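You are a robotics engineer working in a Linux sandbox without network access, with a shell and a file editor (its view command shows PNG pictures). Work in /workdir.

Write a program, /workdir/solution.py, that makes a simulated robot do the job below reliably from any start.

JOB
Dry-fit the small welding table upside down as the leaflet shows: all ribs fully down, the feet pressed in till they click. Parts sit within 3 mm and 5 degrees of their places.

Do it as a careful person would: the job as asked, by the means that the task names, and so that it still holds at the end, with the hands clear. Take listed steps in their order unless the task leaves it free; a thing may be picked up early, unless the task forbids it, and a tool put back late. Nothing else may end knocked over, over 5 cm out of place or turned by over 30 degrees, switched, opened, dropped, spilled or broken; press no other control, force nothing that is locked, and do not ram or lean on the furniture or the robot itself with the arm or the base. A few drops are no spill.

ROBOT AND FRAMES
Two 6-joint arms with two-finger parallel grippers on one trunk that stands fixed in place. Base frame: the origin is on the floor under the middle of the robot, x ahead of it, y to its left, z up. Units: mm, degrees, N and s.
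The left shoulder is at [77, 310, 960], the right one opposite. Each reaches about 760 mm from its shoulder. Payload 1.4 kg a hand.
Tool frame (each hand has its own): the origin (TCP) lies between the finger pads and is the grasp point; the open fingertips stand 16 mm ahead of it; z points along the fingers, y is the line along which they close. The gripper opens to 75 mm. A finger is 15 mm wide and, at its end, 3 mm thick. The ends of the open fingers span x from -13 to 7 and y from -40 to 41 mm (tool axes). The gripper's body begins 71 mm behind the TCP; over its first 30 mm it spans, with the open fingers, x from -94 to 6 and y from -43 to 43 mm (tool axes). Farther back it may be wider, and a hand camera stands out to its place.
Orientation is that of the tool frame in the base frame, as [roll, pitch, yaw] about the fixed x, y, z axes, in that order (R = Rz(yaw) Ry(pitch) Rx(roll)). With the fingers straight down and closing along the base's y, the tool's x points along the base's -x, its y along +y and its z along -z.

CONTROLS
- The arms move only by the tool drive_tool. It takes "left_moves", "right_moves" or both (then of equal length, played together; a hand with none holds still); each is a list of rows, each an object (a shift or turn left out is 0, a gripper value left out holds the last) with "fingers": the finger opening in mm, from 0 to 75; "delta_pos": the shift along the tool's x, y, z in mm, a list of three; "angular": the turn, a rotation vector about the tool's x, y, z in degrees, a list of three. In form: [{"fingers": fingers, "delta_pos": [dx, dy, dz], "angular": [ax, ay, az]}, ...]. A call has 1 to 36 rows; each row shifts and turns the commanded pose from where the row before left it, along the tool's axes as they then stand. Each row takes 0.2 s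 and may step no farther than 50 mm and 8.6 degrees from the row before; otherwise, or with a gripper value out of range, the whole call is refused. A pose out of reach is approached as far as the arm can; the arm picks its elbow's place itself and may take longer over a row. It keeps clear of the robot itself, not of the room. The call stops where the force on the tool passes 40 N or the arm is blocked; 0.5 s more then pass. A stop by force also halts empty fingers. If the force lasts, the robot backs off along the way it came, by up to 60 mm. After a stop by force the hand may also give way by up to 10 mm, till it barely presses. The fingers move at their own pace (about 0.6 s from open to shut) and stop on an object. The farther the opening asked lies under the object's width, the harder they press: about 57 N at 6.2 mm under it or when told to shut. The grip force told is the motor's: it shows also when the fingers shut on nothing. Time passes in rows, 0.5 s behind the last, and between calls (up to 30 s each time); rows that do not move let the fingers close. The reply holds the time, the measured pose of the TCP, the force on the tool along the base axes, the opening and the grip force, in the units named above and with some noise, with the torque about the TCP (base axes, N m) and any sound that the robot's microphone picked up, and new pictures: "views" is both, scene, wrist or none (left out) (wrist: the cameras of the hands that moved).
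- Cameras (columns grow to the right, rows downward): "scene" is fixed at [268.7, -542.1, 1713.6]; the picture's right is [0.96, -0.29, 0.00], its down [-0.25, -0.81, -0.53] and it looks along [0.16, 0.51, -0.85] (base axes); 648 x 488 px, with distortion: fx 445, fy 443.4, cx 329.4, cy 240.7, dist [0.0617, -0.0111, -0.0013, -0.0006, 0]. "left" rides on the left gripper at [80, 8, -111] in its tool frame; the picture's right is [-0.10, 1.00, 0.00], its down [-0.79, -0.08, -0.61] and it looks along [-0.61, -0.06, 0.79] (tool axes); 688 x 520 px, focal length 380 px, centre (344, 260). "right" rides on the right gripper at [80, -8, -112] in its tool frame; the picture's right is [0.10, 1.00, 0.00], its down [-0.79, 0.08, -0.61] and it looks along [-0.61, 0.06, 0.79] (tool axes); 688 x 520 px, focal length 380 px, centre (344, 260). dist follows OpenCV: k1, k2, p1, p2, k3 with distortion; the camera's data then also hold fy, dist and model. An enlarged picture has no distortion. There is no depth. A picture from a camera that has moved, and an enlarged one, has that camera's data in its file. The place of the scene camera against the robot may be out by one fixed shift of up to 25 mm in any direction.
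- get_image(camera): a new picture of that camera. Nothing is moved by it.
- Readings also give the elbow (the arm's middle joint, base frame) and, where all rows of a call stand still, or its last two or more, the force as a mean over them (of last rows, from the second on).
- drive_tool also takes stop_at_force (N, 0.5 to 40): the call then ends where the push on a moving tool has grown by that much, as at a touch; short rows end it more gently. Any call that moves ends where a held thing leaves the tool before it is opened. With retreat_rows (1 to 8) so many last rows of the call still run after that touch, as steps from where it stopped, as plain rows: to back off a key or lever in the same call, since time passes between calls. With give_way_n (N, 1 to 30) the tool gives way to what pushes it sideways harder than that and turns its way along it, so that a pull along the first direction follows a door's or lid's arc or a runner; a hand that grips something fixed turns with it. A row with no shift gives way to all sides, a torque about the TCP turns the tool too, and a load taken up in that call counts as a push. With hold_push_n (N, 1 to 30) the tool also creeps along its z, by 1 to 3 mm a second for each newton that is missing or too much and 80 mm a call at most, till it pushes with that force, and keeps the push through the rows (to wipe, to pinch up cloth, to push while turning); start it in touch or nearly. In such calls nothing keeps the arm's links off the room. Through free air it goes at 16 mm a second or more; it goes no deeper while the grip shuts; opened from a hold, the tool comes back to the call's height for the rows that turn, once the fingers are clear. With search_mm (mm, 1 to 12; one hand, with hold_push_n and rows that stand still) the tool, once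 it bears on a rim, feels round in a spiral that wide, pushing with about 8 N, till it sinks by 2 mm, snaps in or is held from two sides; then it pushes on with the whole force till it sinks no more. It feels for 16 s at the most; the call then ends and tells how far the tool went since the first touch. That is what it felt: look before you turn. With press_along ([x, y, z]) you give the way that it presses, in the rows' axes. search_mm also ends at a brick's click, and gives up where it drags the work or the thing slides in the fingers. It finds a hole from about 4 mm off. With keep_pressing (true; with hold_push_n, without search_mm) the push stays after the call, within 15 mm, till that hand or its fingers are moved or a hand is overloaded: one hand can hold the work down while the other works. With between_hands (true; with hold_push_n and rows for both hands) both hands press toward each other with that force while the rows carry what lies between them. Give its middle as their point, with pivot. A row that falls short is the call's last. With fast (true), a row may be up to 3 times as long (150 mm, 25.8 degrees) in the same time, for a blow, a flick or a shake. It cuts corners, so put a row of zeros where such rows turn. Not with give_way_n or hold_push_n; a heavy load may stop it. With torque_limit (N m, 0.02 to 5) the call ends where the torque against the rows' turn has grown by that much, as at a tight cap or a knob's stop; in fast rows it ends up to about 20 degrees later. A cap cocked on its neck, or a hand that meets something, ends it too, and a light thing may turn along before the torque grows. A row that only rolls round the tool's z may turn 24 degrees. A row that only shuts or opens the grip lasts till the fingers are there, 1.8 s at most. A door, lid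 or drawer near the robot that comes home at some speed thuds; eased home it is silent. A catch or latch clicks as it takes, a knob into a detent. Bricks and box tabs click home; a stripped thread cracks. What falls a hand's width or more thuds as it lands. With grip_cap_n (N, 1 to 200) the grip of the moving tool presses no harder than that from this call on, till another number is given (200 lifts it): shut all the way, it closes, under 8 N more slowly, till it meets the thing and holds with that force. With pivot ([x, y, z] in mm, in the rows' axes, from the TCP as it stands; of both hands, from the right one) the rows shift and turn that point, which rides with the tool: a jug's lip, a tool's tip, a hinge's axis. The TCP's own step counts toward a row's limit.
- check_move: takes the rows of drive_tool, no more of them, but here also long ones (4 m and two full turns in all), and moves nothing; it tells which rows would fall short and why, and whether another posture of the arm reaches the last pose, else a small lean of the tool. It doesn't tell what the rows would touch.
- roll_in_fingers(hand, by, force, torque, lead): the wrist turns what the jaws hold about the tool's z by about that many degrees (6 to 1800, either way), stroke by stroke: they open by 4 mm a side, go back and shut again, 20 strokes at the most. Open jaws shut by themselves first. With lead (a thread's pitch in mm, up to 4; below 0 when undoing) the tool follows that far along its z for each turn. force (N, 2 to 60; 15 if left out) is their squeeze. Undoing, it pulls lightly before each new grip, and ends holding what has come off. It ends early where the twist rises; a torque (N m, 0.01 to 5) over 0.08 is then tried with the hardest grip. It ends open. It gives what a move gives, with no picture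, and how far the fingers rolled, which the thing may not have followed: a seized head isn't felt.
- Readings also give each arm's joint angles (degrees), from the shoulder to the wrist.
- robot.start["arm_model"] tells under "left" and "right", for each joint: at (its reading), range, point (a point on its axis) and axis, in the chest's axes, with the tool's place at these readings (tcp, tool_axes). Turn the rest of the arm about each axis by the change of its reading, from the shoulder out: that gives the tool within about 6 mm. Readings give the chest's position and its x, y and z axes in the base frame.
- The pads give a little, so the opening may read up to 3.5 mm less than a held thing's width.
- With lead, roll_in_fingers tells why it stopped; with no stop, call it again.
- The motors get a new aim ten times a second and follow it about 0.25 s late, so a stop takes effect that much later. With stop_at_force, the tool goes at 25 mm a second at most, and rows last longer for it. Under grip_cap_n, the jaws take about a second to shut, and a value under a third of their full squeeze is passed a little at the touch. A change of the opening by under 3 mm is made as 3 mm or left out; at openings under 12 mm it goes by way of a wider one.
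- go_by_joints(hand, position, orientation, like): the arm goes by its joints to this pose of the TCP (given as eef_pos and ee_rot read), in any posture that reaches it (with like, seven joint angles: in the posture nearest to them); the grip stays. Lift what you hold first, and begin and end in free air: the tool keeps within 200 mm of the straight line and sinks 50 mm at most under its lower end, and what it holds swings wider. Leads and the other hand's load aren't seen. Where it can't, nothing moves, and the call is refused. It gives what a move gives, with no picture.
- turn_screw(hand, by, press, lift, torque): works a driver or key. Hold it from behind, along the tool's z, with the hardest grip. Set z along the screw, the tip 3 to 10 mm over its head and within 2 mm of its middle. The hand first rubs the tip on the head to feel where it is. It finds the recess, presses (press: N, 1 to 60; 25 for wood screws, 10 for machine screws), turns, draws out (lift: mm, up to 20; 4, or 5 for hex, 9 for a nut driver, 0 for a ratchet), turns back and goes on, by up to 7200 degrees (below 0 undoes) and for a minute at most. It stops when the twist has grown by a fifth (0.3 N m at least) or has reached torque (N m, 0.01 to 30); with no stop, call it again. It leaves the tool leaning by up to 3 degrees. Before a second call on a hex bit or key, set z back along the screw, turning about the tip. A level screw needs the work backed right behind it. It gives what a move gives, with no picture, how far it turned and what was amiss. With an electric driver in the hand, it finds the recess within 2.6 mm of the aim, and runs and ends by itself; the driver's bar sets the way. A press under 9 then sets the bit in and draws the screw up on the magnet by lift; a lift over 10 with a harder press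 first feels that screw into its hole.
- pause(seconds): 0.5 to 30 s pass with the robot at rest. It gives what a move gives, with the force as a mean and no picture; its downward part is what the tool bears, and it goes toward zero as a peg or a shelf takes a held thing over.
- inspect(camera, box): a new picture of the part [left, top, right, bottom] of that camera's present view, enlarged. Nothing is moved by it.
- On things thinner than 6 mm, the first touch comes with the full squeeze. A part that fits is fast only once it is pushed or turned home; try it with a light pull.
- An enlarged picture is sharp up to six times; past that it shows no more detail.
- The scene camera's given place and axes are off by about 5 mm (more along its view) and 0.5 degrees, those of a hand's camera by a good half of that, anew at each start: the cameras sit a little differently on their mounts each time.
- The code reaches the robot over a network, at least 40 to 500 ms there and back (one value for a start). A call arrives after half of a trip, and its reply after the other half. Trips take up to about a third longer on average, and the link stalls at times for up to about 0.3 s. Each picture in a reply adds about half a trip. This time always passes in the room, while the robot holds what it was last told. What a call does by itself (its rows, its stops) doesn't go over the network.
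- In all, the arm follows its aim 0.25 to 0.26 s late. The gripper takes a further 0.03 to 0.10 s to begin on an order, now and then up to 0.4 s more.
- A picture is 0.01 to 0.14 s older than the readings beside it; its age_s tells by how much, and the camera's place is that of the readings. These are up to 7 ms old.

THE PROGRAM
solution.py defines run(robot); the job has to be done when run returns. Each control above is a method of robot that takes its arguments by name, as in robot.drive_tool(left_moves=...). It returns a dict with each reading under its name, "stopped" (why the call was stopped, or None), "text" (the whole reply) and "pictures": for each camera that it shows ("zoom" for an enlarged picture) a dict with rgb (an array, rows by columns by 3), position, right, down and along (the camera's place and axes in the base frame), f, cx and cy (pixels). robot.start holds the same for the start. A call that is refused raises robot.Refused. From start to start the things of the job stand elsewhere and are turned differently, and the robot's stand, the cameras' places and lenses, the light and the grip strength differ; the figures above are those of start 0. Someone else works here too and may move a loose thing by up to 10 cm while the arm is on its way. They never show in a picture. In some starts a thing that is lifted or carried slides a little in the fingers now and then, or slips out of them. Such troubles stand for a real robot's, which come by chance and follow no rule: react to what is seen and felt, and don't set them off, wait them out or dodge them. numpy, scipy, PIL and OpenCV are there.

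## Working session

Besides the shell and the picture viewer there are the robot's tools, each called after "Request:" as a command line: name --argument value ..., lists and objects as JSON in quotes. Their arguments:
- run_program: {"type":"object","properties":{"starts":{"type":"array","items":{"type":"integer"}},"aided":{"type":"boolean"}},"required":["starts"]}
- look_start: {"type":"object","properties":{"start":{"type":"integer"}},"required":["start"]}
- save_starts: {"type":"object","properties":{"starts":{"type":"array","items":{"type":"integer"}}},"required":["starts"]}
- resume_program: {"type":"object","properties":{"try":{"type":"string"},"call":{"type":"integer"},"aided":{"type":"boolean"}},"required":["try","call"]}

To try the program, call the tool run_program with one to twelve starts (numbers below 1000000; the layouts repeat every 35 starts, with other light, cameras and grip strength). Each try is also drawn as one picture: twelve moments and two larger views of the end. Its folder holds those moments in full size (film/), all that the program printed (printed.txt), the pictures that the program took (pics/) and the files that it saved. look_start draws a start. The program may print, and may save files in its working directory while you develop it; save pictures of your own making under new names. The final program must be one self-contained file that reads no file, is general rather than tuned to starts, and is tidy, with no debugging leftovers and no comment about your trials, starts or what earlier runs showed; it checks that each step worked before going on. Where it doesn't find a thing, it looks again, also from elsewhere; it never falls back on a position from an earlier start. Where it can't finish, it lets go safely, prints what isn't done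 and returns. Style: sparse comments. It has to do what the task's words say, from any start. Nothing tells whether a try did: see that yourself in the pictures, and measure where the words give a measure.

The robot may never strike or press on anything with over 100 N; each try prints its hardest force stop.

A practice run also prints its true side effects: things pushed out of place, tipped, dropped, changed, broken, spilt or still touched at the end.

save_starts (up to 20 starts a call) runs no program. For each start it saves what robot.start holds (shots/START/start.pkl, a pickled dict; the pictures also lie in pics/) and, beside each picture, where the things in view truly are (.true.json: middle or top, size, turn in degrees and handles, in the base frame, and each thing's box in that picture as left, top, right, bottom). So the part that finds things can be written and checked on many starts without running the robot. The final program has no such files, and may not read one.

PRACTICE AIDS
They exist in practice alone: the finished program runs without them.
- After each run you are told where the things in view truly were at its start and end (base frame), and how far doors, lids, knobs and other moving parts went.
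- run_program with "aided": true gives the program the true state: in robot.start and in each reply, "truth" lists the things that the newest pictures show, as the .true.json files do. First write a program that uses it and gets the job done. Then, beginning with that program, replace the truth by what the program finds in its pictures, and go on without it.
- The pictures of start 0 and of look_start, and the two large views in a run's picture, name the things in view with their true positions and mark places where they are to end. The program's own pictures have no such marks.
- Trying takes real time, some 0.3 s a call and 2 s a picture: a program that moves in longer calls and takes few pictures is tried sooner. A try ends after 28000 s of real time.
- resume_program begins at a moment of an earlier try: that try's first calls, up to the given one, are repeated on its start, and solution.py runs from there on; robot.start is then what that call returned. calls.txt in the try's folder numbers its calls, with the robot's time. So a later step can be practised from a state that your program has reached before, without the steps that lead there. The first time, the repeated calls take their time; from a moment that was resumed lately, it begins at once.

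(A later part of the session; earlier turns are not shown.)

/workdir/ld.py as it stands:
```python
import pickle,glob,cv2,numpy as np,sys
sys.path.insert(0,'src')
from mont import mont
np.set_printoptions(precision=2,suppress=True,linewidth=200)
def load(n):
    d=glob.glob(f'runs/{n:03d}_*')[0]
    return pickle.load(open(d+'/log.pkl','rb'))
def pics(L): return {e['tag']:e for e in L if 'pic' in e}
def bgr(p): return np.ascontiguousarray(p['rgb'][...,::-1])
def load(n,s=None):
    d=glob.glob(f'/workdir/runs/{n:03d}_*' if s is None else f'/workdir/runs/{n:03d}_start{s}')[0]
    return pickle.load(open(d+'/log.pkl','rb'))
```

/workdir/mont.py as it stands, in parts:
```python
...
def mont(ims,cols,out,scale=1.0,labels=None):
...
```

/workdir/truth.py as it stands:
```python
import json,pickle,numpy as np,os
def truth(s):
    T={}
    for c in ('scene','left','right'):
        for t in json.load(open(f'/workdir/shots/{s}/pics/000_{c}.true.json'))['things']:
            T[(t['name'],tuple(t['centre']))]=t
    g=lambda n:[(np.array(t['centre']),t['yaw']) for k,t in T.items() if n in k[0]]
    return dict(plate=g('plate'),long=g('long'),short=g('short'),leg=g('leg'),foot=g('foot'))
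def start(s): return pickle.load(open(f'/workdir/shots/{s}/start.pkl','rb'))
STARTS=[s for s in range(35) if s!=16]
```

Request:
run_program --starts '[0,1,2,3,4,5,6,7,8,9,10,11]'

```text
start 0: the program ran to its end; ended at 66 s after 46 calls; force stops 0; side effects: none; picture: runs/012_start0/film.png
truly, at the start (base frame, mm): slotted table plate middle [494.0, -7.0, 743.0], turned -159.0 degrees; long tabbed rib middle [504.0, 297.0, 773.0], turned -3.0 degrees; long tabbed rib middle [502.0, 261.0, 773.0], turned -3.0 degrees; long tabbed rib middle [500.0, 225.0, 773.0], turned -3.0 degrees; long tabbed rib middle [498.0, 189.0, 773.0], turned -3.0 degrees; short cross rib middle [567.0, -210.0, 770.0], turned -1.0 degrees; short cross rib middle [567.0, -246.0, 770.0], turned -1.0 degrees; short cross rib middle [566.0, -282.0, 770.0], turned -1.0 degrees; short cross rib middle [566.0, -318.0, 770.0], turned -1.0 degrees; short cross rib middle [566.0, -354.0, 770.0], turned -1.0 degrees; short cross rib middle [565.0, -390.0, 770.0], turned -1.0 degrees; square tube leg middle [540.0, 405.0, 800.0], turned -153.0 degrees; square tube leg middle [402.0, 399.0, 800.0], turned 58.0 degrees; square tube leg middle [448.0, 510.0, 800.0], turned 64.0 degrees; square tube leg middle [390.0, 496.0, 800.0], turned 113.0 degrees; push-in foot middle [343.0, -293.0, 752.0], turned -155.0 degrees
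truly, at the end (base frame, mm): slotted table plate middle [494.0, -7.0, 743.0], turned -159.0 degrees; long tabbed rib middle [504.0, 297.0, 773.0], turned -3.0 degrees; long tabbed rib middle [502.0, 261.0, 773.0], turned -3.0 degrees; long tabbed rib middle [500.0, 225.0, 773.0], turned -3.0 degrees; long tabbed rib middle [498.0, 189.0, 773.0], turned -3.0 degrees; short cross rib middle [567.0, -210.0, 770.0], turned -1.0 degrees; short cross rib middle [567.0, -246.0, 770.0], turned -1.0 degrees; short cross rib middle [566.0, -282.0, 770.0], turned -1.0 degrees; short cross rib middle [566.0, -318.0, 770.0], turned -1.0 degrees; short cross rib middle [566.0, -354.0, 770.0], turned -1.0 degrees; short cross rib middle [565.0, -390.0, 770.0], turned -1.0 degrees; square tube leg middle [540.0, 405.0, 800.0], turned -153.0 degrees; square tube leg middle [402.0, 399.0, 800.0], turned 58.0 degrees; square tube leg middle [448.0, 510.0, 800.0], turned 64.0 degrees; square tube leg middle [390.0, 496.0, 800.0], turned 113.0 degrees; push-in foot middle [343.0, -293.0, 752.0], turned -155.0 degrees

start 1: the program ran to its end; ended at 63 s after 46 calls; force stops 0; side effects: none; picture: runs/012_start1/film.png
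truly, at the start (base frame, mm): slotted table plate middle [421.0, -62.0, 743.0], turned -176.0 degrees; long tabbed rib middle [423.0, 329.0, 773.0], turned -8.0 degrees; long tabbed rib middle [418.0, 293.0, 773.0], turned -8.0 degrees; long tabbed rib middle [414.0, 257.0, 773.0], turned -8.0 degrees; long tabbed rib middle [409.0, 221.0, 773.0], turned -8.0 degrees; short cross rib middle [417.0, -214.0, 770.0], turned 2.0 degrees; short cross rib middle [419.0, -250.0, 770.0], turned 2.0 degrees; short cross rib middle [420.0, -286.0, 770.0], turned 2.0 degrees; short cross rib middle [421.0, -322.0, 770.0], turned 2.0 degrees; short cross rib middle [423.0, -357.0, 770.0], turned 2.0 degrees; short cross rib middle [424.0, -393.0, 770.0], turned 2.0 degrees; square tube leg middle [303.0, 448.0, 800.0], turned -100.0 degrees; square tube leg middle [289.0, 139.0, 800.0], turned -22.0 degrees; square tube leg middle [231.0, 172.0, 800.0], turned -163.0 degrees; square tube leg middle [286.0, 534.0, 800.0], turned -6.0 degrees; push-in foot middle [229.0, 102.0, 752.0], turned 137.0 degrees
truly, at the end (base frame, mm): slotted table plate middle [421.0, -62.0, 743.0], turned -176.0 degrees; long tabbed rib middle [423.0, 329.0, 773.0], turned -8.0 degrees; long tabbed rib middle [418.0, 293.0, 773.0], turned -8.0 degrees; long tabbed rib middle [414.0, 257.0, 773.0], turned -8.0 degrees; long tabbed rib middle [409.0, 221.0, 773.0], turned -8.0 degrees; short cross rib middle [417.0, -214.0, 770.0], turned 2.0 degrees; short cross rib middle [419.0, -250.0, 770.0], turned 2.0 degrees; short cross rib middle [420.0, -286.0, 770.0], turned 2.0 degrees; short cross rib middle [421.0, -322.0, 770.0], turned 2.0 degrees; short cross rib middle [423.0, -357.0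, 770.0], turned 2.0 degrees; short cross rib middle [424.0, -393.0, 770.0], turned 2.0 degrees; square tube leg middle [303.0, 448.0, 800.0], turned -100.0 degrees; square tube leg middle [289.0, 139.0, 800.0], turned -22.0 degrees; square tube leg middle [231.0, 172.0, 800.0], turned -163.0 degrees; square tube leg middle [286.0, 534.0, 800.0], turned -6.0 degrees; push-in foot middle [229.0, 102.0, 752.0], turned 137.0 degrees

start 2: the program ran to its end; ended at 69 s after 46 calls; force stops 0; side effects: none; picture: runs/012_start2/film.png
truly, at the start (base frame, mm): slotted table plate middle [425.0, -123.0, 743.0], turned 168.0 degrees; long tabbed rib middle [507.0, 244.0, 773.0], turned -3.0 degrees; long tabbed rib middle [505.0, 208.0, 773.0], turned -3.0 degrees; long tabbed rib middle [503.0, 172.0, 773.0], turned -3.0 degrees; long tabbed rib middle [502.0, 136.0, 773.0], turned -3.0 degrees; short cross rib middle [479.0, -320.0, 770.0], turned -16.0 degrees; short cross rib middle [469.0, -355.0, 770.0], turned -16.0 degrees; short cross rib middle [459.0, -389.0, 770.0], turned -16.0 degrees; short cross rib middle [449.0, -424.0, 770.0], turned -16.0 degrees; short cross rib middle [438.0, -458.0, 770.0], turned -16.0 degrees; short cross rib middle [428.0, -493.0, 770.0], turned -16.0 degrees; square tube leg middle [355.0, 301.0, 800.0], turned -39.0 degrees; square tube leg middle [575.0, 41.0, 800.0], turned -84.0 degrees; square tube leg middle [316.0, 385.0, 800.0], turned -84.0 degrees; square tube leg middle [280.0, 285.0, 800.0], turned -50.0 degrees; push-in foot middle [285.0, -527.0, 752.0], turned -144.0 degrees
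truly, at the end (base frame, mm): slotted table plate middle [425.0, -123.0, 743.0], turned 168.0 degrees; long tabbed rib middle [507.0, 244.0, 773.0], turned -3.0 degrees; long tabbed rib middle [505.0, 208.0, 773.0], turned -3.0 degrees; long tabbed rib middle [503.0, 172.0, 773.0], turned -3.0 degrees; long tabbed rib middle [502.0, 136.0, 773.0], turned -3.0 degrees; short cross rib middle [479.0, -320.0, 770.0], turned -16.0 degrees; short cross rib middle [469.0, -355.0, 770.0], turned -16.0 degrees; short cross rib middle [459.0, -389.0, 770.0], turned -16.0 degrees; short cross rib middle [449.0, -424.0, 770.0], turned -16.0 degrees; short cross rib middle [438.0, -458.0, 770.0], turned -16.0 degrees; short cross rib middle [428.0, -493.0, 770.0], turned -16.0 degrees; square tube leg middle [355.0, 301.0, 800.0], turned -39.0 degrees; square tube leg middle [575.0, 41.0, 800.0], turned -84.0 degrees; square tube leg middle [316.0, 385.0, 800.0], turned -84.0 degrees; square tube leg middle [280.0, 285.0, 800.0], turned -50.0 degrees; push-in foot middle [285.0, -527.0, 752.0], turned -144.0 degrees

start 3: the program ran to its end; ended at 63 s after 46 calls; force stops 0; side effects: none; picture: runs/012_start3/film.png
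truly, at the start (base frame, mm): slotted table plate middle [438.0, -8.0, 743.0], turned 4.0 degrees; long tabbed rib middle [427.0, 281.0, 773.0], turned 24.0 degrees; long tabbed rib middle [441.0, 248.0, 773.0], turned 24.0 degrees; long tabbed rib middle [456.0, 215.0, 773.0], turned 24.0 degrees; long tabbed rib middle [470.0, 182.0, 773.0], turned 24.0 degrees; short cross rib middle [488.0, -242.0, 770.0], turned -2.0 degrees; short cross rib middle [486.0, -278.0, 770.0], turned -2.0 degrees; short cross rib middle [485.0, -314.0, 770.0], turned -2.0 degrees; short cross rib middle [484.0, -350.0, 770.0], turned -2.0 degrees; short cross rib middle [483.0, -386.0, 770.0], turned -2.0 degrees; short cross rib middle [482.0, -422.0, 770.0], turned -2.0 degrees; square tube leg middle [371.0, 482.0, 800.0], turned 94.0 degrees; square tube leg middle [570.0, 386.0, 800.0], turned 105.0 degrees; square tube leg middle [306.0, 388.0, 800.0], turned 80.0 degrees; square tube leg middle [402.0, 385.0, 800.0], turned -79.0 degrees; push-in foot middle [241.0, 81.0, 752.0], turned -139.0 degrees
truly, at the end (base frame, mm): slotted table plate middle [438.0, -8.0, 743.0], turned 4.0 degrees; long tabbed rib middle [427.0, 281.0, 773.0], turned 24.0 degrees; long tabbed rib middle [441.0, 248.0, 773.0], turned 24.0 degrees; long tabbed rib middle [456.0, 215.0, 773.0], turned 24.0 degrees; long tabbed rib middle [470.0, 182.0, 773.0], turned 24.0 degrees; short cross rib middle [488.0, -242.0, 770.0], turned -2.0 degrees; short cross rib middle [486.0, -278.0, 770.0], turned -2.0 degrees; short cross rib middle [485.0, -314.0, 770.0], turned -2.0 degrees; short cross rib middle [484.0, -350.0, 770.0], turned -2.0 degrees; short cross rib middle [483.0, -386.0,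 770.0], turned -2.0 degrees; short cross rib middle [482.0, -422.0, 770.0], turned -2.0 degrees; square tube leg middle [371.0, 482.0, 800.0], turned 94.0 degrees; square tube leg middle [570.0, 386.0, 800.0], turned 105.0 degrees; square tube leg middle [306.0, 388.0, 800.0], turned 80.0 degrees; square tube leg middle [402.0, 385.0, 800.0], turned -79.0 degrees; push-in foot middle [241.0, 81.0, 752.0], turned -139.0 degrees

start 4: the program ran to its end; ended at 62 s after 46 calls; force stops 0; side effects: none; picture: runs/012_start4/film.png
truly, at the start (base frame, mm): slotted table plate middle [494.0, -72.0, 743.0], turned 177.0 degrees; long tabbed rib middle [455.0, 216.0, 773.0], turned 0.0 degrees; long tabbed rib middle [455.0, 180.0, 773.0], turned 0.0 degrees; long tabbed rib middle [455.0, 144.0, 773.0], turned 0.0 degrees; long tabbed rib middle [455.0, 108.0, 773.0], turned 0.0 degrees; short cross rib middle [430.0, -296.0, 770.0], turned 2.0 degrees; short cross rib middle [431.0, -332.0, 770.0], turned 2.0 degrees; short cross rib middle [432.0, -368.0, 770.0], turned 2.0 degrees; short cross rib middle [434.0, -404.0, 770.0], turned 2.0 degrees; short cross rib middle [435.0, -440.0, 770.0], turned 2.0 degrees; short cross rib middle [436.0, -476.0, 770.0], turned 2.0 degrees; square tube leg middle [313.0, 286.0, 800.0], turned -13.0 degrees; square tube leg middle [533.0, 355.0, 800.0], turned -132.0 degrees; square tube leg middle [715.0, 167.0, 800.0], turned 160.0 degrees; square tube leg middle [696.0, 279.0, 800.0], turned -135.0 degrees; push-in foot middle [392.0, -232.0, 752.0], turned -98.0 degrees
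truly, at the end (base frame, mm): slotted table plate middle [494.0, -72.0, 743.0], turned 177.0 degrees; long tabbed rib middle [455.0, 216.0, 773.0], turned 0.0 degrees; long tabbed rib middle [455.0, 180.0, 773.0], turned 0.0 degrees; long tabbed rib middle [455.0, 144.0, 773.0], turned 0.0 degrees; long tabbed rib middle [455.0, 108.0, 773.0], turned 0.0 degrees; short cross rib middle [430.0, -296.0, 770.0], turned 2.0 degrees; short cross rib middle [431.0, -332.0, 770.0], turned 2.0 degrees; short cross rib middle [432.0, -368.0, 770.0], turned 2.0 degrees; short cross rib middle [434.0, -404.0, 770.0], turned 2.0 degrees; short cross rib middle [435.0, -440.0, 770.0], turned 2.0 degrees; short cross rib middle [436.0, -476.0, 770.0], turned 2.0 degrees; square tube leg middle [313.0, 286.0, 800.0], turned -13.0 degrees; square tube leg middle [533.0, 355.0, 800.0], turned -132.0 degrees; square tube leg middle [715.0, 167.0, 800.0], turned 160.0 degrees; square tube leg middle [696.0, 279.0, 800.0], turned -135.0 degrees; push-in foot middle [392.0, -232.0, 752.0], turned -98.0 degrees

start 5: the program ran to its end; ended at 81 s after 46 calls; force stops 0; side effects: none; picture: runs/012_start5/film.png
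truly, at the start (base frame, mm): slotted table plate middle [540.0, 7.0, 743.0], turned 38.0 degrees; long tabbed rib middle [465.0, 335.0, 773.0], turned -2.0 degrees; long tabbed rib middle [464.0, 300.0, 773.0], turned -2.0 degrees; long tabbed rib middle [462.0, 264.0, 773.0], turned -2.0 degrees; long tabbed rib middle [461.0, 228.0, 773.0], turned -2.0 degrees; short cross rib middle [566.0, -242.0, 770.0], turned 8.0 degrees; short cross rib middle [571.0, -277.0, 770.0], turned 8.0 degrees; short cross rib middle [575.0, -313.0, 770.0], turned 8.0 degrees; short cross rib middle [580.0, -349.0, 770.0], turned 8.0 degrees; short cross rib middle [585.0, -384.0, 770.0], turned 8.0 degrees; short cross rib middle [590.0, -420.0, 770.0], turned 8.0 degrees; square tube leg middle [592.0, 417.0, 800.0], turned -130.0 degrees; square tube leg middle [776.0, 294.0, 800.0], turned 97.0 degrees; square tube leg middle [502.0, 446.0, 800.0], turned 15.0 degrees; square tube leg middle [709.0, 399.0, 800.0], turned 153.0 degrees; push-in foot middle [324.0, 136.0, 752.0], turned -30.0 degrees
truly, at the end (base frame, mm): slotted table plate middle [540.0, 7.0, 743.0], turned 38.0 degrees; long tabbed rib middle [465.0, 335.0, 773.0], turned -2.0 degrees; long tabbed rib middle [464.0, 300.0, 773.0], turned -2.0 degrees; long tabbed rib middle [462.0, 264.0, 773.0], turned -2.0 degrees; long tabbed rib middle [461.0, 228.0, 773.0], turned -2.0 degrees; short cross rib middle [566.0, -242.0, 770.0], turned 8.0 degrees; short cross rib middle [571.0, -277.0, 770.0], turned 8.0 degrees; short cross rib middle [575.0, -313.0, 770.0], turned 8.0 degrees; short cross rib middle [580.0, -349.0, 770.0], turned 8.0 degrees; short cross rib middle [585.0, -384.0, 770.0], turned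 8.0 degrees; short cross rib middle [590.0, -420.0, 770.0], turned 8.0 degrees; square tube leg middle [592.0, 417.0, 800.0], turned -130.0 degrees; square tube leg middle [776.0, 294.0, 800.0], turned 97.0 degrees; square tube leg middle [502.0, 446.0, 800.0], turned 15.0 degrees; square tube leg middle [709.0, 399.0, 800.0], turned 153.0 degrees; push-in foot middle [324.0, 136.0, 752.0], turned -30.0 degrees

start 6: the program ran to its end; ended at 73 s after 46 calls; force stops 0; side effects: none; picture: runs/012_start6/film.png
truly, at the start (base frame, mm): slotted table plate middle [567.0, 2.0, 743.0], turned -94.0 degrees; long tabbed rib middle [547.0, 316.0, 773.0], turned -2.0 degrees; long tabbed rib middle [546.0, 281.0, 773.0], turned -2.0 degrees; long tabbed rib middle [545.0, 245.0, 773.0], turned -2.0 degrees; long tabbed rib middle [544.0, 209.0, 773.0], turned -2.0 degrees; short cross rib middle [551.0, -197.0, 770.0], turned 3.0 degrees; short cross rib middle [553.0, -233.0, 770.0], turned 3.0 degrees; short cross rib middle [555.0, -269.0, 770.0], turned 3.0 degrees; short cross rib middle [557.0, -305.0, 770.0], turned 3.0 degrees; short cross rib middle [558.0, -341.0, 770.0], turned 3.0 degrees; short cross rib middle [560.0, -377.0, 770.0], turned 3.0 degrees; square tube leg middle [399.0, 98.0, 800.0], turned -36.0 degrees; square tube leg middle [533.0, 371.0, 800.0], turned -53.0 degrees; square tube leg middle [502.0, 558.0, 800.0], turned -23.0 degrees; square tube leg middle [790.0, 236.0, 800.0], turned -150.0 degrees; push-in foot middle [510.0, -487.0, 752.0], turned -57.0 degrees
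truly, at the end (base frame, mm): slotted table plate middle [567.0, 2.0, 743.0], turned -94.0 degrees; long tabbed rib middle [547.0, 316.0, 773.0], turned -2.0 degrees; long tabbed rib middle [546.0, 281.0, 773.0], turned -2.0 degrees; long tabbed rib middle [545.0, 245.0, 773.0], turned -2.0 degrees; long tabbed rib middle [544.0, 209.0, 773.0], turned -2.0 degrees; short cross rib middle [551.0, -197.0, 770.0], turned 3.0 degrees; short cross rib middle [553.0, -233.0, 770.0], turned 3.0 degrees; short cross rib middle [555.0, -269.0, 770.0], turned 3.0 degrees; short cross rib middle [557.0, -305.0, 770.0], turned 3.0 degrees; short cross rib middle [558.0, -341.0, 770.0], turned 3.0 degrees; short cross rib middle [560.0, -377.0, 770.0], turned 3.0 degrees; square tube leg middle [399.0, 98.0, 800.0], turned -36.0 degrees; square tube leg middle [533.0, 371.0, 800.0], turned -53.0 degrees; square tube leg middle [502.0, 558.0, 800.0], turned -23.0 degrees; square tube leg middle [790.0, 236.0, 800.0], turned -150.0 degrees; push-in foot middle [510.0, -487.0, 752.0], turned -57.0 degrees

start 7: the program ran to its end; ended at 65 s after 46 calls; force stops 0; side effects: none; picture: runs/012_start7/film.png
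truly, at the start (base frame, mm): slotted table plate middle [443.0, -20.0, 743.0], turned -85.0 degrees; long tabbed rib middle [506.0, 359.0, 773.0], turned -7.0 degrees; long tabbed rib middle [501.0, 323.0, 773.0], turned -7.0 degrees; long tabbed rib middle [497.0, 287.0, 773.0], turned -7.0 degrees; long tabbed rib middle [492.0, 252.0, 773.0], turned -7.0 degrees; short cross rib middle [494.0, -224.0, 770.0], turned 3.0 degrees; short cross rib middle [495.0, -260.0, 770.0], turned 3.0 degrees; short cross rib middle [497.0, -296.0, 770.0], turned 3.0 degrees; short cross rib middle [499.0, -332.0, 770.0], turned 3.0 degrees; short cross rib middle [501.0, -368.0, 770.0], turned 3.0 degrees; short cross rib middle [503.0, -403.0, 770.0], turned 3.0 degrees; square tube leg middle [520.0, 476.0, 800.0], turned 11.0 degrees; square tube leg middle [373.0, 182.0, 800.0], turned 168.0 degrees; square tube leg middle [428.0, 490.0, 800.0], turned 6.0 degrees; square tube leg middle [656.0, 88.0, 800.0], turned 12.0 degrees; push-in foot middle [272.0, 23.0, 752.0], turned -41.0 degrees
truly, at the end (base frame, mm): slotted table plate middle [443.0, -20.0, 743.0], turned -85.0 degrees; long tabbed rib middle [506.0, 359.0, 773.0], turned -7.0 degrees; long tabbed rib middle [501.0, 323.0, 773.0], turned -7.0 degrees; long tabbed rib middle [497.0, 287.0, 773.0], turned -7.0 degrees; long tabbed rib middle [492.0, 252.0, 773.0], turned -7.0 degrees; short cross rib middle [494.0, -224.0, 770.0], turned 3.0 degrees; short cross rib middle [495.0, -260.0, 770.0], turned 3.0 degrees; short cross rib middle [497.0, -296.0, 770.0], turned 3.0 degrees; short cross rib middle [499.0, -332.0, 770.0], turned 3.0 degrees; short cross rib middle [501.0, -368.0, 770.0],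 turned 3.0 degrees; short cross rib middle [503.0, -403.0, 770.0], turned 3.0 degrees; square tube leg middle [520.0, 476.0, 800.0], turned 11.0 degrees; square tube leg middle [373.0, 182.0, 800.0], turned 168.0 degrees; square tube leg middle [428.0, 490.0, 800.0], turned 6.0 degrees; square tube leg middle [656.0, 88.0, 800.0], turned 12.0 degrees; push-in foot middle [272.0, 23.0, 752.0], turned -41.0 degrees

start 8: the program ran to its end; ended at 61 s after 46 calls; force stops 0; side effects: none; picture: runs/012_start8/film.png
truly, at the start (base frame, mm): slotted table plate middle [436.0, -41.0, 743.0], turned 18.0 degrees; long tabbed rib middle [386.0, 296.0, 773.0], turned 3.0 degrees; long tabbed rib middle [388.0, 260.0, 773.0], turned 3.0 degrees; long tabbed rib middle [390.0, 224.0, 773.0], turned 3.0 degrees; long tabbed rib middle [392.0, 188.0, 773.0], turned 3.0 degrees; short cross rib middle [384.0, -252.0, 770.0], turned 36.0 degrees; short cross rib middle [405.0, -282.0, 770.0], turned 36.0 degrees; short cross rib middle [426.0, -311.0, 770.0], turned 36.0 degrees; short cross rib middle [447.0, -340.0, 770.0], turned 36.0 degrees; short cross rib middle [468.0, -369.0, 770.0], turned 36.0 degrees; short cross rib middle [489.0, -398.0, 770.0], turned 36.0 degrees; square tube leg middle [461.0, 367.0, 800.0], turned 104.0 degrees; square tube leg middle [376.0, 421.0, 800.0], turned -174.0 degrees; square tube leg middle [257.0, 135.0, 800.0], turned 40.0 degrees; square tube leg middle [361.0, 358.0, 800.0], turned 56.0 degrees; push-in foot middle [205.0, -472.0, 752.0], turned -93.0 degrees
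truly, at the end (base frame, mm): slotted table plate middle [436.0, -41.0, 743.0], turned 18.0 degrees; long tabbed rib middle [386.0, 296.0, 773.0], turned 3.0 degrees; long tabbed rib middle [388.0, 260.0, 773.0], turned 3.0 degrees; long tabbed rib middle [390.0, 224.0, 773.0], turned 3.0 degrees; long tabbed rib middle [392.0, 188.0, 773.0], turned 3.0 degrees; short cross rib middle [384.0, -252.0, 770.0], turned 36.0 degrees; short cross rib middle [405.0, -282.0, 770.0], turned 36.0 degrees; short cross rib middle [426.0, -311.0, 770.0], turned 36.0 degrees; short cross rib middle [447.0, -340.0, 770.0], turned 36.0 degrees; short cross rib middle [468.0, -369.0, 770.0], turned 36.0 degrees; short cross rib middle [489.0, -398.0, 770.0], turned 36.0 degrees; square tube leg middle [461.0, 367.0, 800.0], turned 104.0 degrees; square tube leg middle [376.0, 421.0, 800.0], turned -174.0 degrees; square tube leg middle [257.0, 135.0, 800.0], turned 40.0 degrees; square tube leg middle [361.0, 358.0, 800.0], turned 56.0 degrees; push-in foot middle [205.0, -472.0, 752.0], turned -93.0 degrees

start 9: the program ran to its end; ended at 61 s after 46 calls; force stops 0; side effects: none; picture: runs/012_start9/film.png
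truly, at the start (base frame, mm): slotted table plate middle [442.0, -16.0, 743.0], turned -85.0 degrees; long tabbed rib middle [408.0, 301.0, 773.0], turned 8.0 degrees; long tabbed rib middle [413.0, 266.0, 773.0], turned 8.0 degrees; long tabbed rib middle [418.0, 230.0, 773.0], turned 8.0 degrees; long tabbed rib middle [423.0, 194.0, 773.0], turned 8.0 degrees; short cross rib middle [460.0, -210.0, 770.0], turned 0.0 degrees; short cross rib middle [460.0, -246.0, 770.0], turned 0.0 degrees; short cross rib middle [460.0, -282.0, 770.0], turned 0.0 degrees; short cross rib middle [460.0, -318.0, 770.0], turned 0.0 degrees; short cross rib middle [460.0, -354.0, 770.0], turned 0.0 degrees; short cross rib middle [460.0, -390.0, 770.0], turned 0.0 degrees; square tube leg middle [564.0, 388.0, 800.0], turned 43.0 degrees; square tube leg middle [214.0, 291.0, 800.0], turned -109.0 degrees; square tube leg middle [390.0, 481.0, 800.0], turned 64.0 degrees; square tube leg middle [257.0, 435.0, 800.0], turned 138.0 degrees; push-in foot middle [302.0, -408.0, 752.0], turned 12.0 degrees
truly, at the end (base frame, mm): slotted table plate middle [442.0, -16.0, 743.0], turned -85.0 degrees; long tabbed rib middle [408.0, 301.0, 773.0], turned 8.0 degrees; long tabbed rib middle [413.0, 266.0, 773.0], turned 8.0 degrees; long tabbed rib middle [418.0, 230.0, 773.0], turned 8.0 degrees; long tabbed rib middle [423.0, 194.0, 773.0], turned 8.0 degrees; short cross rib middle [460.0, -210.0, 770.0], turned 0.0 degrees; short cross rib middle [460.0, -246.0, 770.0], turned 0.0 degrees; short cross rib middle [460.0, -282.0, 770.0], turned 0.0 degrees; short cross rib middle [460.0, -318.0, 770.0], turned 0.0 degrees; short cross rib middle [460.0, -354.0, 770.0], turned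 0.0 degrees; short cross rib middle [460.0, -390.0, 770.0], turned 0.0 degrees; square tube leg middle [564.0, 388.0, 800.0], turned 43.0 degrees; square tube leg middle [214.0, 291.0, 800.0], turned -109.0 degrees; square tube leg middle [390.0, 481.0, 800.0], turned 64.0 degrees; square tube leg middle [257.0, 435.0, 800.0], turned 138.0 degrees; push-in foot middle [302.0, -408.0, 752.0], turned 12.0 degrees

start 10: the program ran to its end; ended at 64 s after 46 calls; force stops 0; side effects: none; picture: runs/012_start10/film.png
truly, at the start (base frame, mm): slotted table plate middle [444.0, -46.0, 743.0], turned -6.0 degrees; long tabbed rib middle [444.0, 307.0, 773.0], turned -1.0 degrees; long tabbed rib middle [444.0, 271.0, 773.0], turned -1.0 degrees; long tabbed rib middle [443.0, 235.0, 773.0], turned -1.0 degrees; long tabbed rib middle [443.0, 199.0, 773.0], turned -1.0 degrees; short cross rib middle [552.0, -241.0, 770.0], turned -14.0 degrees; short cross rib middle [543.0, -276.0, 770.0], turned -14.0 degrees; short cross rib middle [535.0, -311.0, 770.0], turned -14.0 degrees; short cross rib middle [526.0, -346.0, 770.0], turned -14.0 degrees; short cross rib middle [517.0, -381.0, 770.0], turned -14.0 degrees; short cross rib middle [508.0, -416.0, 770.0], turned -14.0 degrees; square tube leg middle [281.0, 386.0, 800.0], turned -78.0 degrees; square tube leg middle [407.0, 138.0, 800.0], turned 43.0 degrees; square tube leg middle [494.0, 125.0, 800.0], turned -97.0 degrees; square tube leg middle [494.0, 411.0, 800.0], turned -156.0 degrees; push-in foot middle [319.0, -368.0, 752.0], turned 169.0 degrees
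truly, at the end (base frame, mm): slotted table plate middle [444.0, -46.0, 743.0], turned -6.0 degrees; long tabbed rib middle [444.0, 307.0, 773.0], turned -1.0 degrees; long tabbed rib middle [444.0, 271.0, 773.0], turned -1.0 degrees; long tabbed rib middle [443.0, 235.0, 773.0], turned -1.0 degrees; long tabbed rib middle [443.0, 199.0, 773.0], turned -1.0 degrees; short cross rib middle [552.0, -241.0, 770.0], turned -14.0 degrees; short cross rib middle [543.0, -276.0, 770.0], turned -14.0 degrees; short cross rib middle [535.0, -311.0, 770.0], turned -14.0 degrees; short cross rib middle [526.0, -346.0, 770.0], turned -14.0 degrees; short cross rib middle [517.0, -381.0, 770.0], turned -14.0 degrees; short cross rib middle [508.0, -416.0, 770.0], turned -14.0 degrees; square tube leg middle [281.0, 386.0, 800.0], turned -78.0 degrees; square tube leg middle [407.0, 138.0, 800.0], turned 43.0 degrees; square tube leg middle [494.0, 125.0, 800.0], turned -97.0 degrees; square tube leg middle [494.0, 411.0, 800.0], turned -156.0 degrees; push-in foot middle [319.0, -368.0, 752.0], turned 169.0 degrees

start 11: the program ran to its end; ended at 61 s after 46 calls; force stops 0; side effects: none; picture: runs/012_start11/film.png
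truly, at the start (base frame, mm): slotted table plate middle [436.0, -95.0, 743.0], turned 76.0 degrees; long tabbed rib middle [454.0, 224.0, 773.0], turned -1.0 degrees; long tabbed rib middle [453.0, 188.0, 773.0], turned -1.0 degrees; long tabbed rib middle [453.0, 152.0, 773.0], turned -1.0 degrees; long tabbed rib middle [453.0, 116.0, 773.0], turned -1.0 degrees; short cross rib middle [518.0, -316.0, 770.0], turned 10.0 degrees; short cross rib middle [524.0, -352.0, 770.0], turned 10.0 degrees; short cross rib middle [531.0, -387.0, 770.0], turned 10.0 degrees; short cross rib middle [537.0, -422.0, 770.0], turned 10.0 degrees; short cross rib middle [543.0, -458.0, 770.0], turned 10.0 degrees; short cross rib middle [550.0, -493.0, 770.0], turned 10.0 degrees; square tube leg middle [321.0, 316.0, 800.0], turned -25.0 degrees; square tube leg middle [447.0, 311.0, 800.0], turned -148.0 degrees; square tube leg middle [517.0, 329.0, 800.0], turned 141.0 degrees; square tube leg middle [629.0, 286.0, 800.0], turned 176.0 degrees; push-in foot middle [290.0, -318.0, 752.0], turned -93.0 degrees
truly, at the end (base frame, mm): slotted table plate middle [436.0, -95.0, 743.0], turned 76.0 degrees; long tabbed rib middle [454.0, 224.0, 773.0], turned -1.0 degrees; long tabbed rib middle [453.0, 188.0, 773.0], turned -1.0 degrees; long tabbed rib middle [453.0, 152.0, 773.0], turned -1.0 degrees; long tabbed rib middle [453.0, 116.0, 773.0], turned -1.0 degrees; short cross rib middle [518.0, -316.0, 770.0], turned 10.0 degrees; short cross rib middle [524.0, -352.0, 770.0], turned 10.0 degrees; short cross rib middle [531.0, -387.0, 770.0], turned 10.0 degrees; short cross rib middle [537.0, -422.0, 770.0], turned 10.0 degrees; short cross rib middle [543.0,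 -458.0, 770.0], turned 10.0 degrees; short cross rib middle [550.0, -493.0, 770.0], turned 10.0 degrees; square tube leg middle [321.0, 316.0, 800.0], turned -25.0 degrees; square tube leg middle [447.0, 311.0, 800.0], turned -148.0 degrees; square tube leg middle [517.0, 329.0, 800.0], turned 141.0 degrees; square tube leg middle [629.0, 286.0, 800.0], turned 176.0 degrees; push-in foot middle [290.0, -318.0, 752.0], turned -93.0 degrees
```

```bash
cd /workdir; cat > t10.py <<'E'
from dev import *
s=int(sys.argv[1]); L=[e for e in load(12,s) if 'pic' in e and e['tag']=='sv']
mont([bgr(e['pic']) for e in L],5,'v/m.png',0.55,[f"{i}{e['h'][0]}" for i,e in enumerate(L)])
E
python3 t10.py 4
```

```text
(no output)
```

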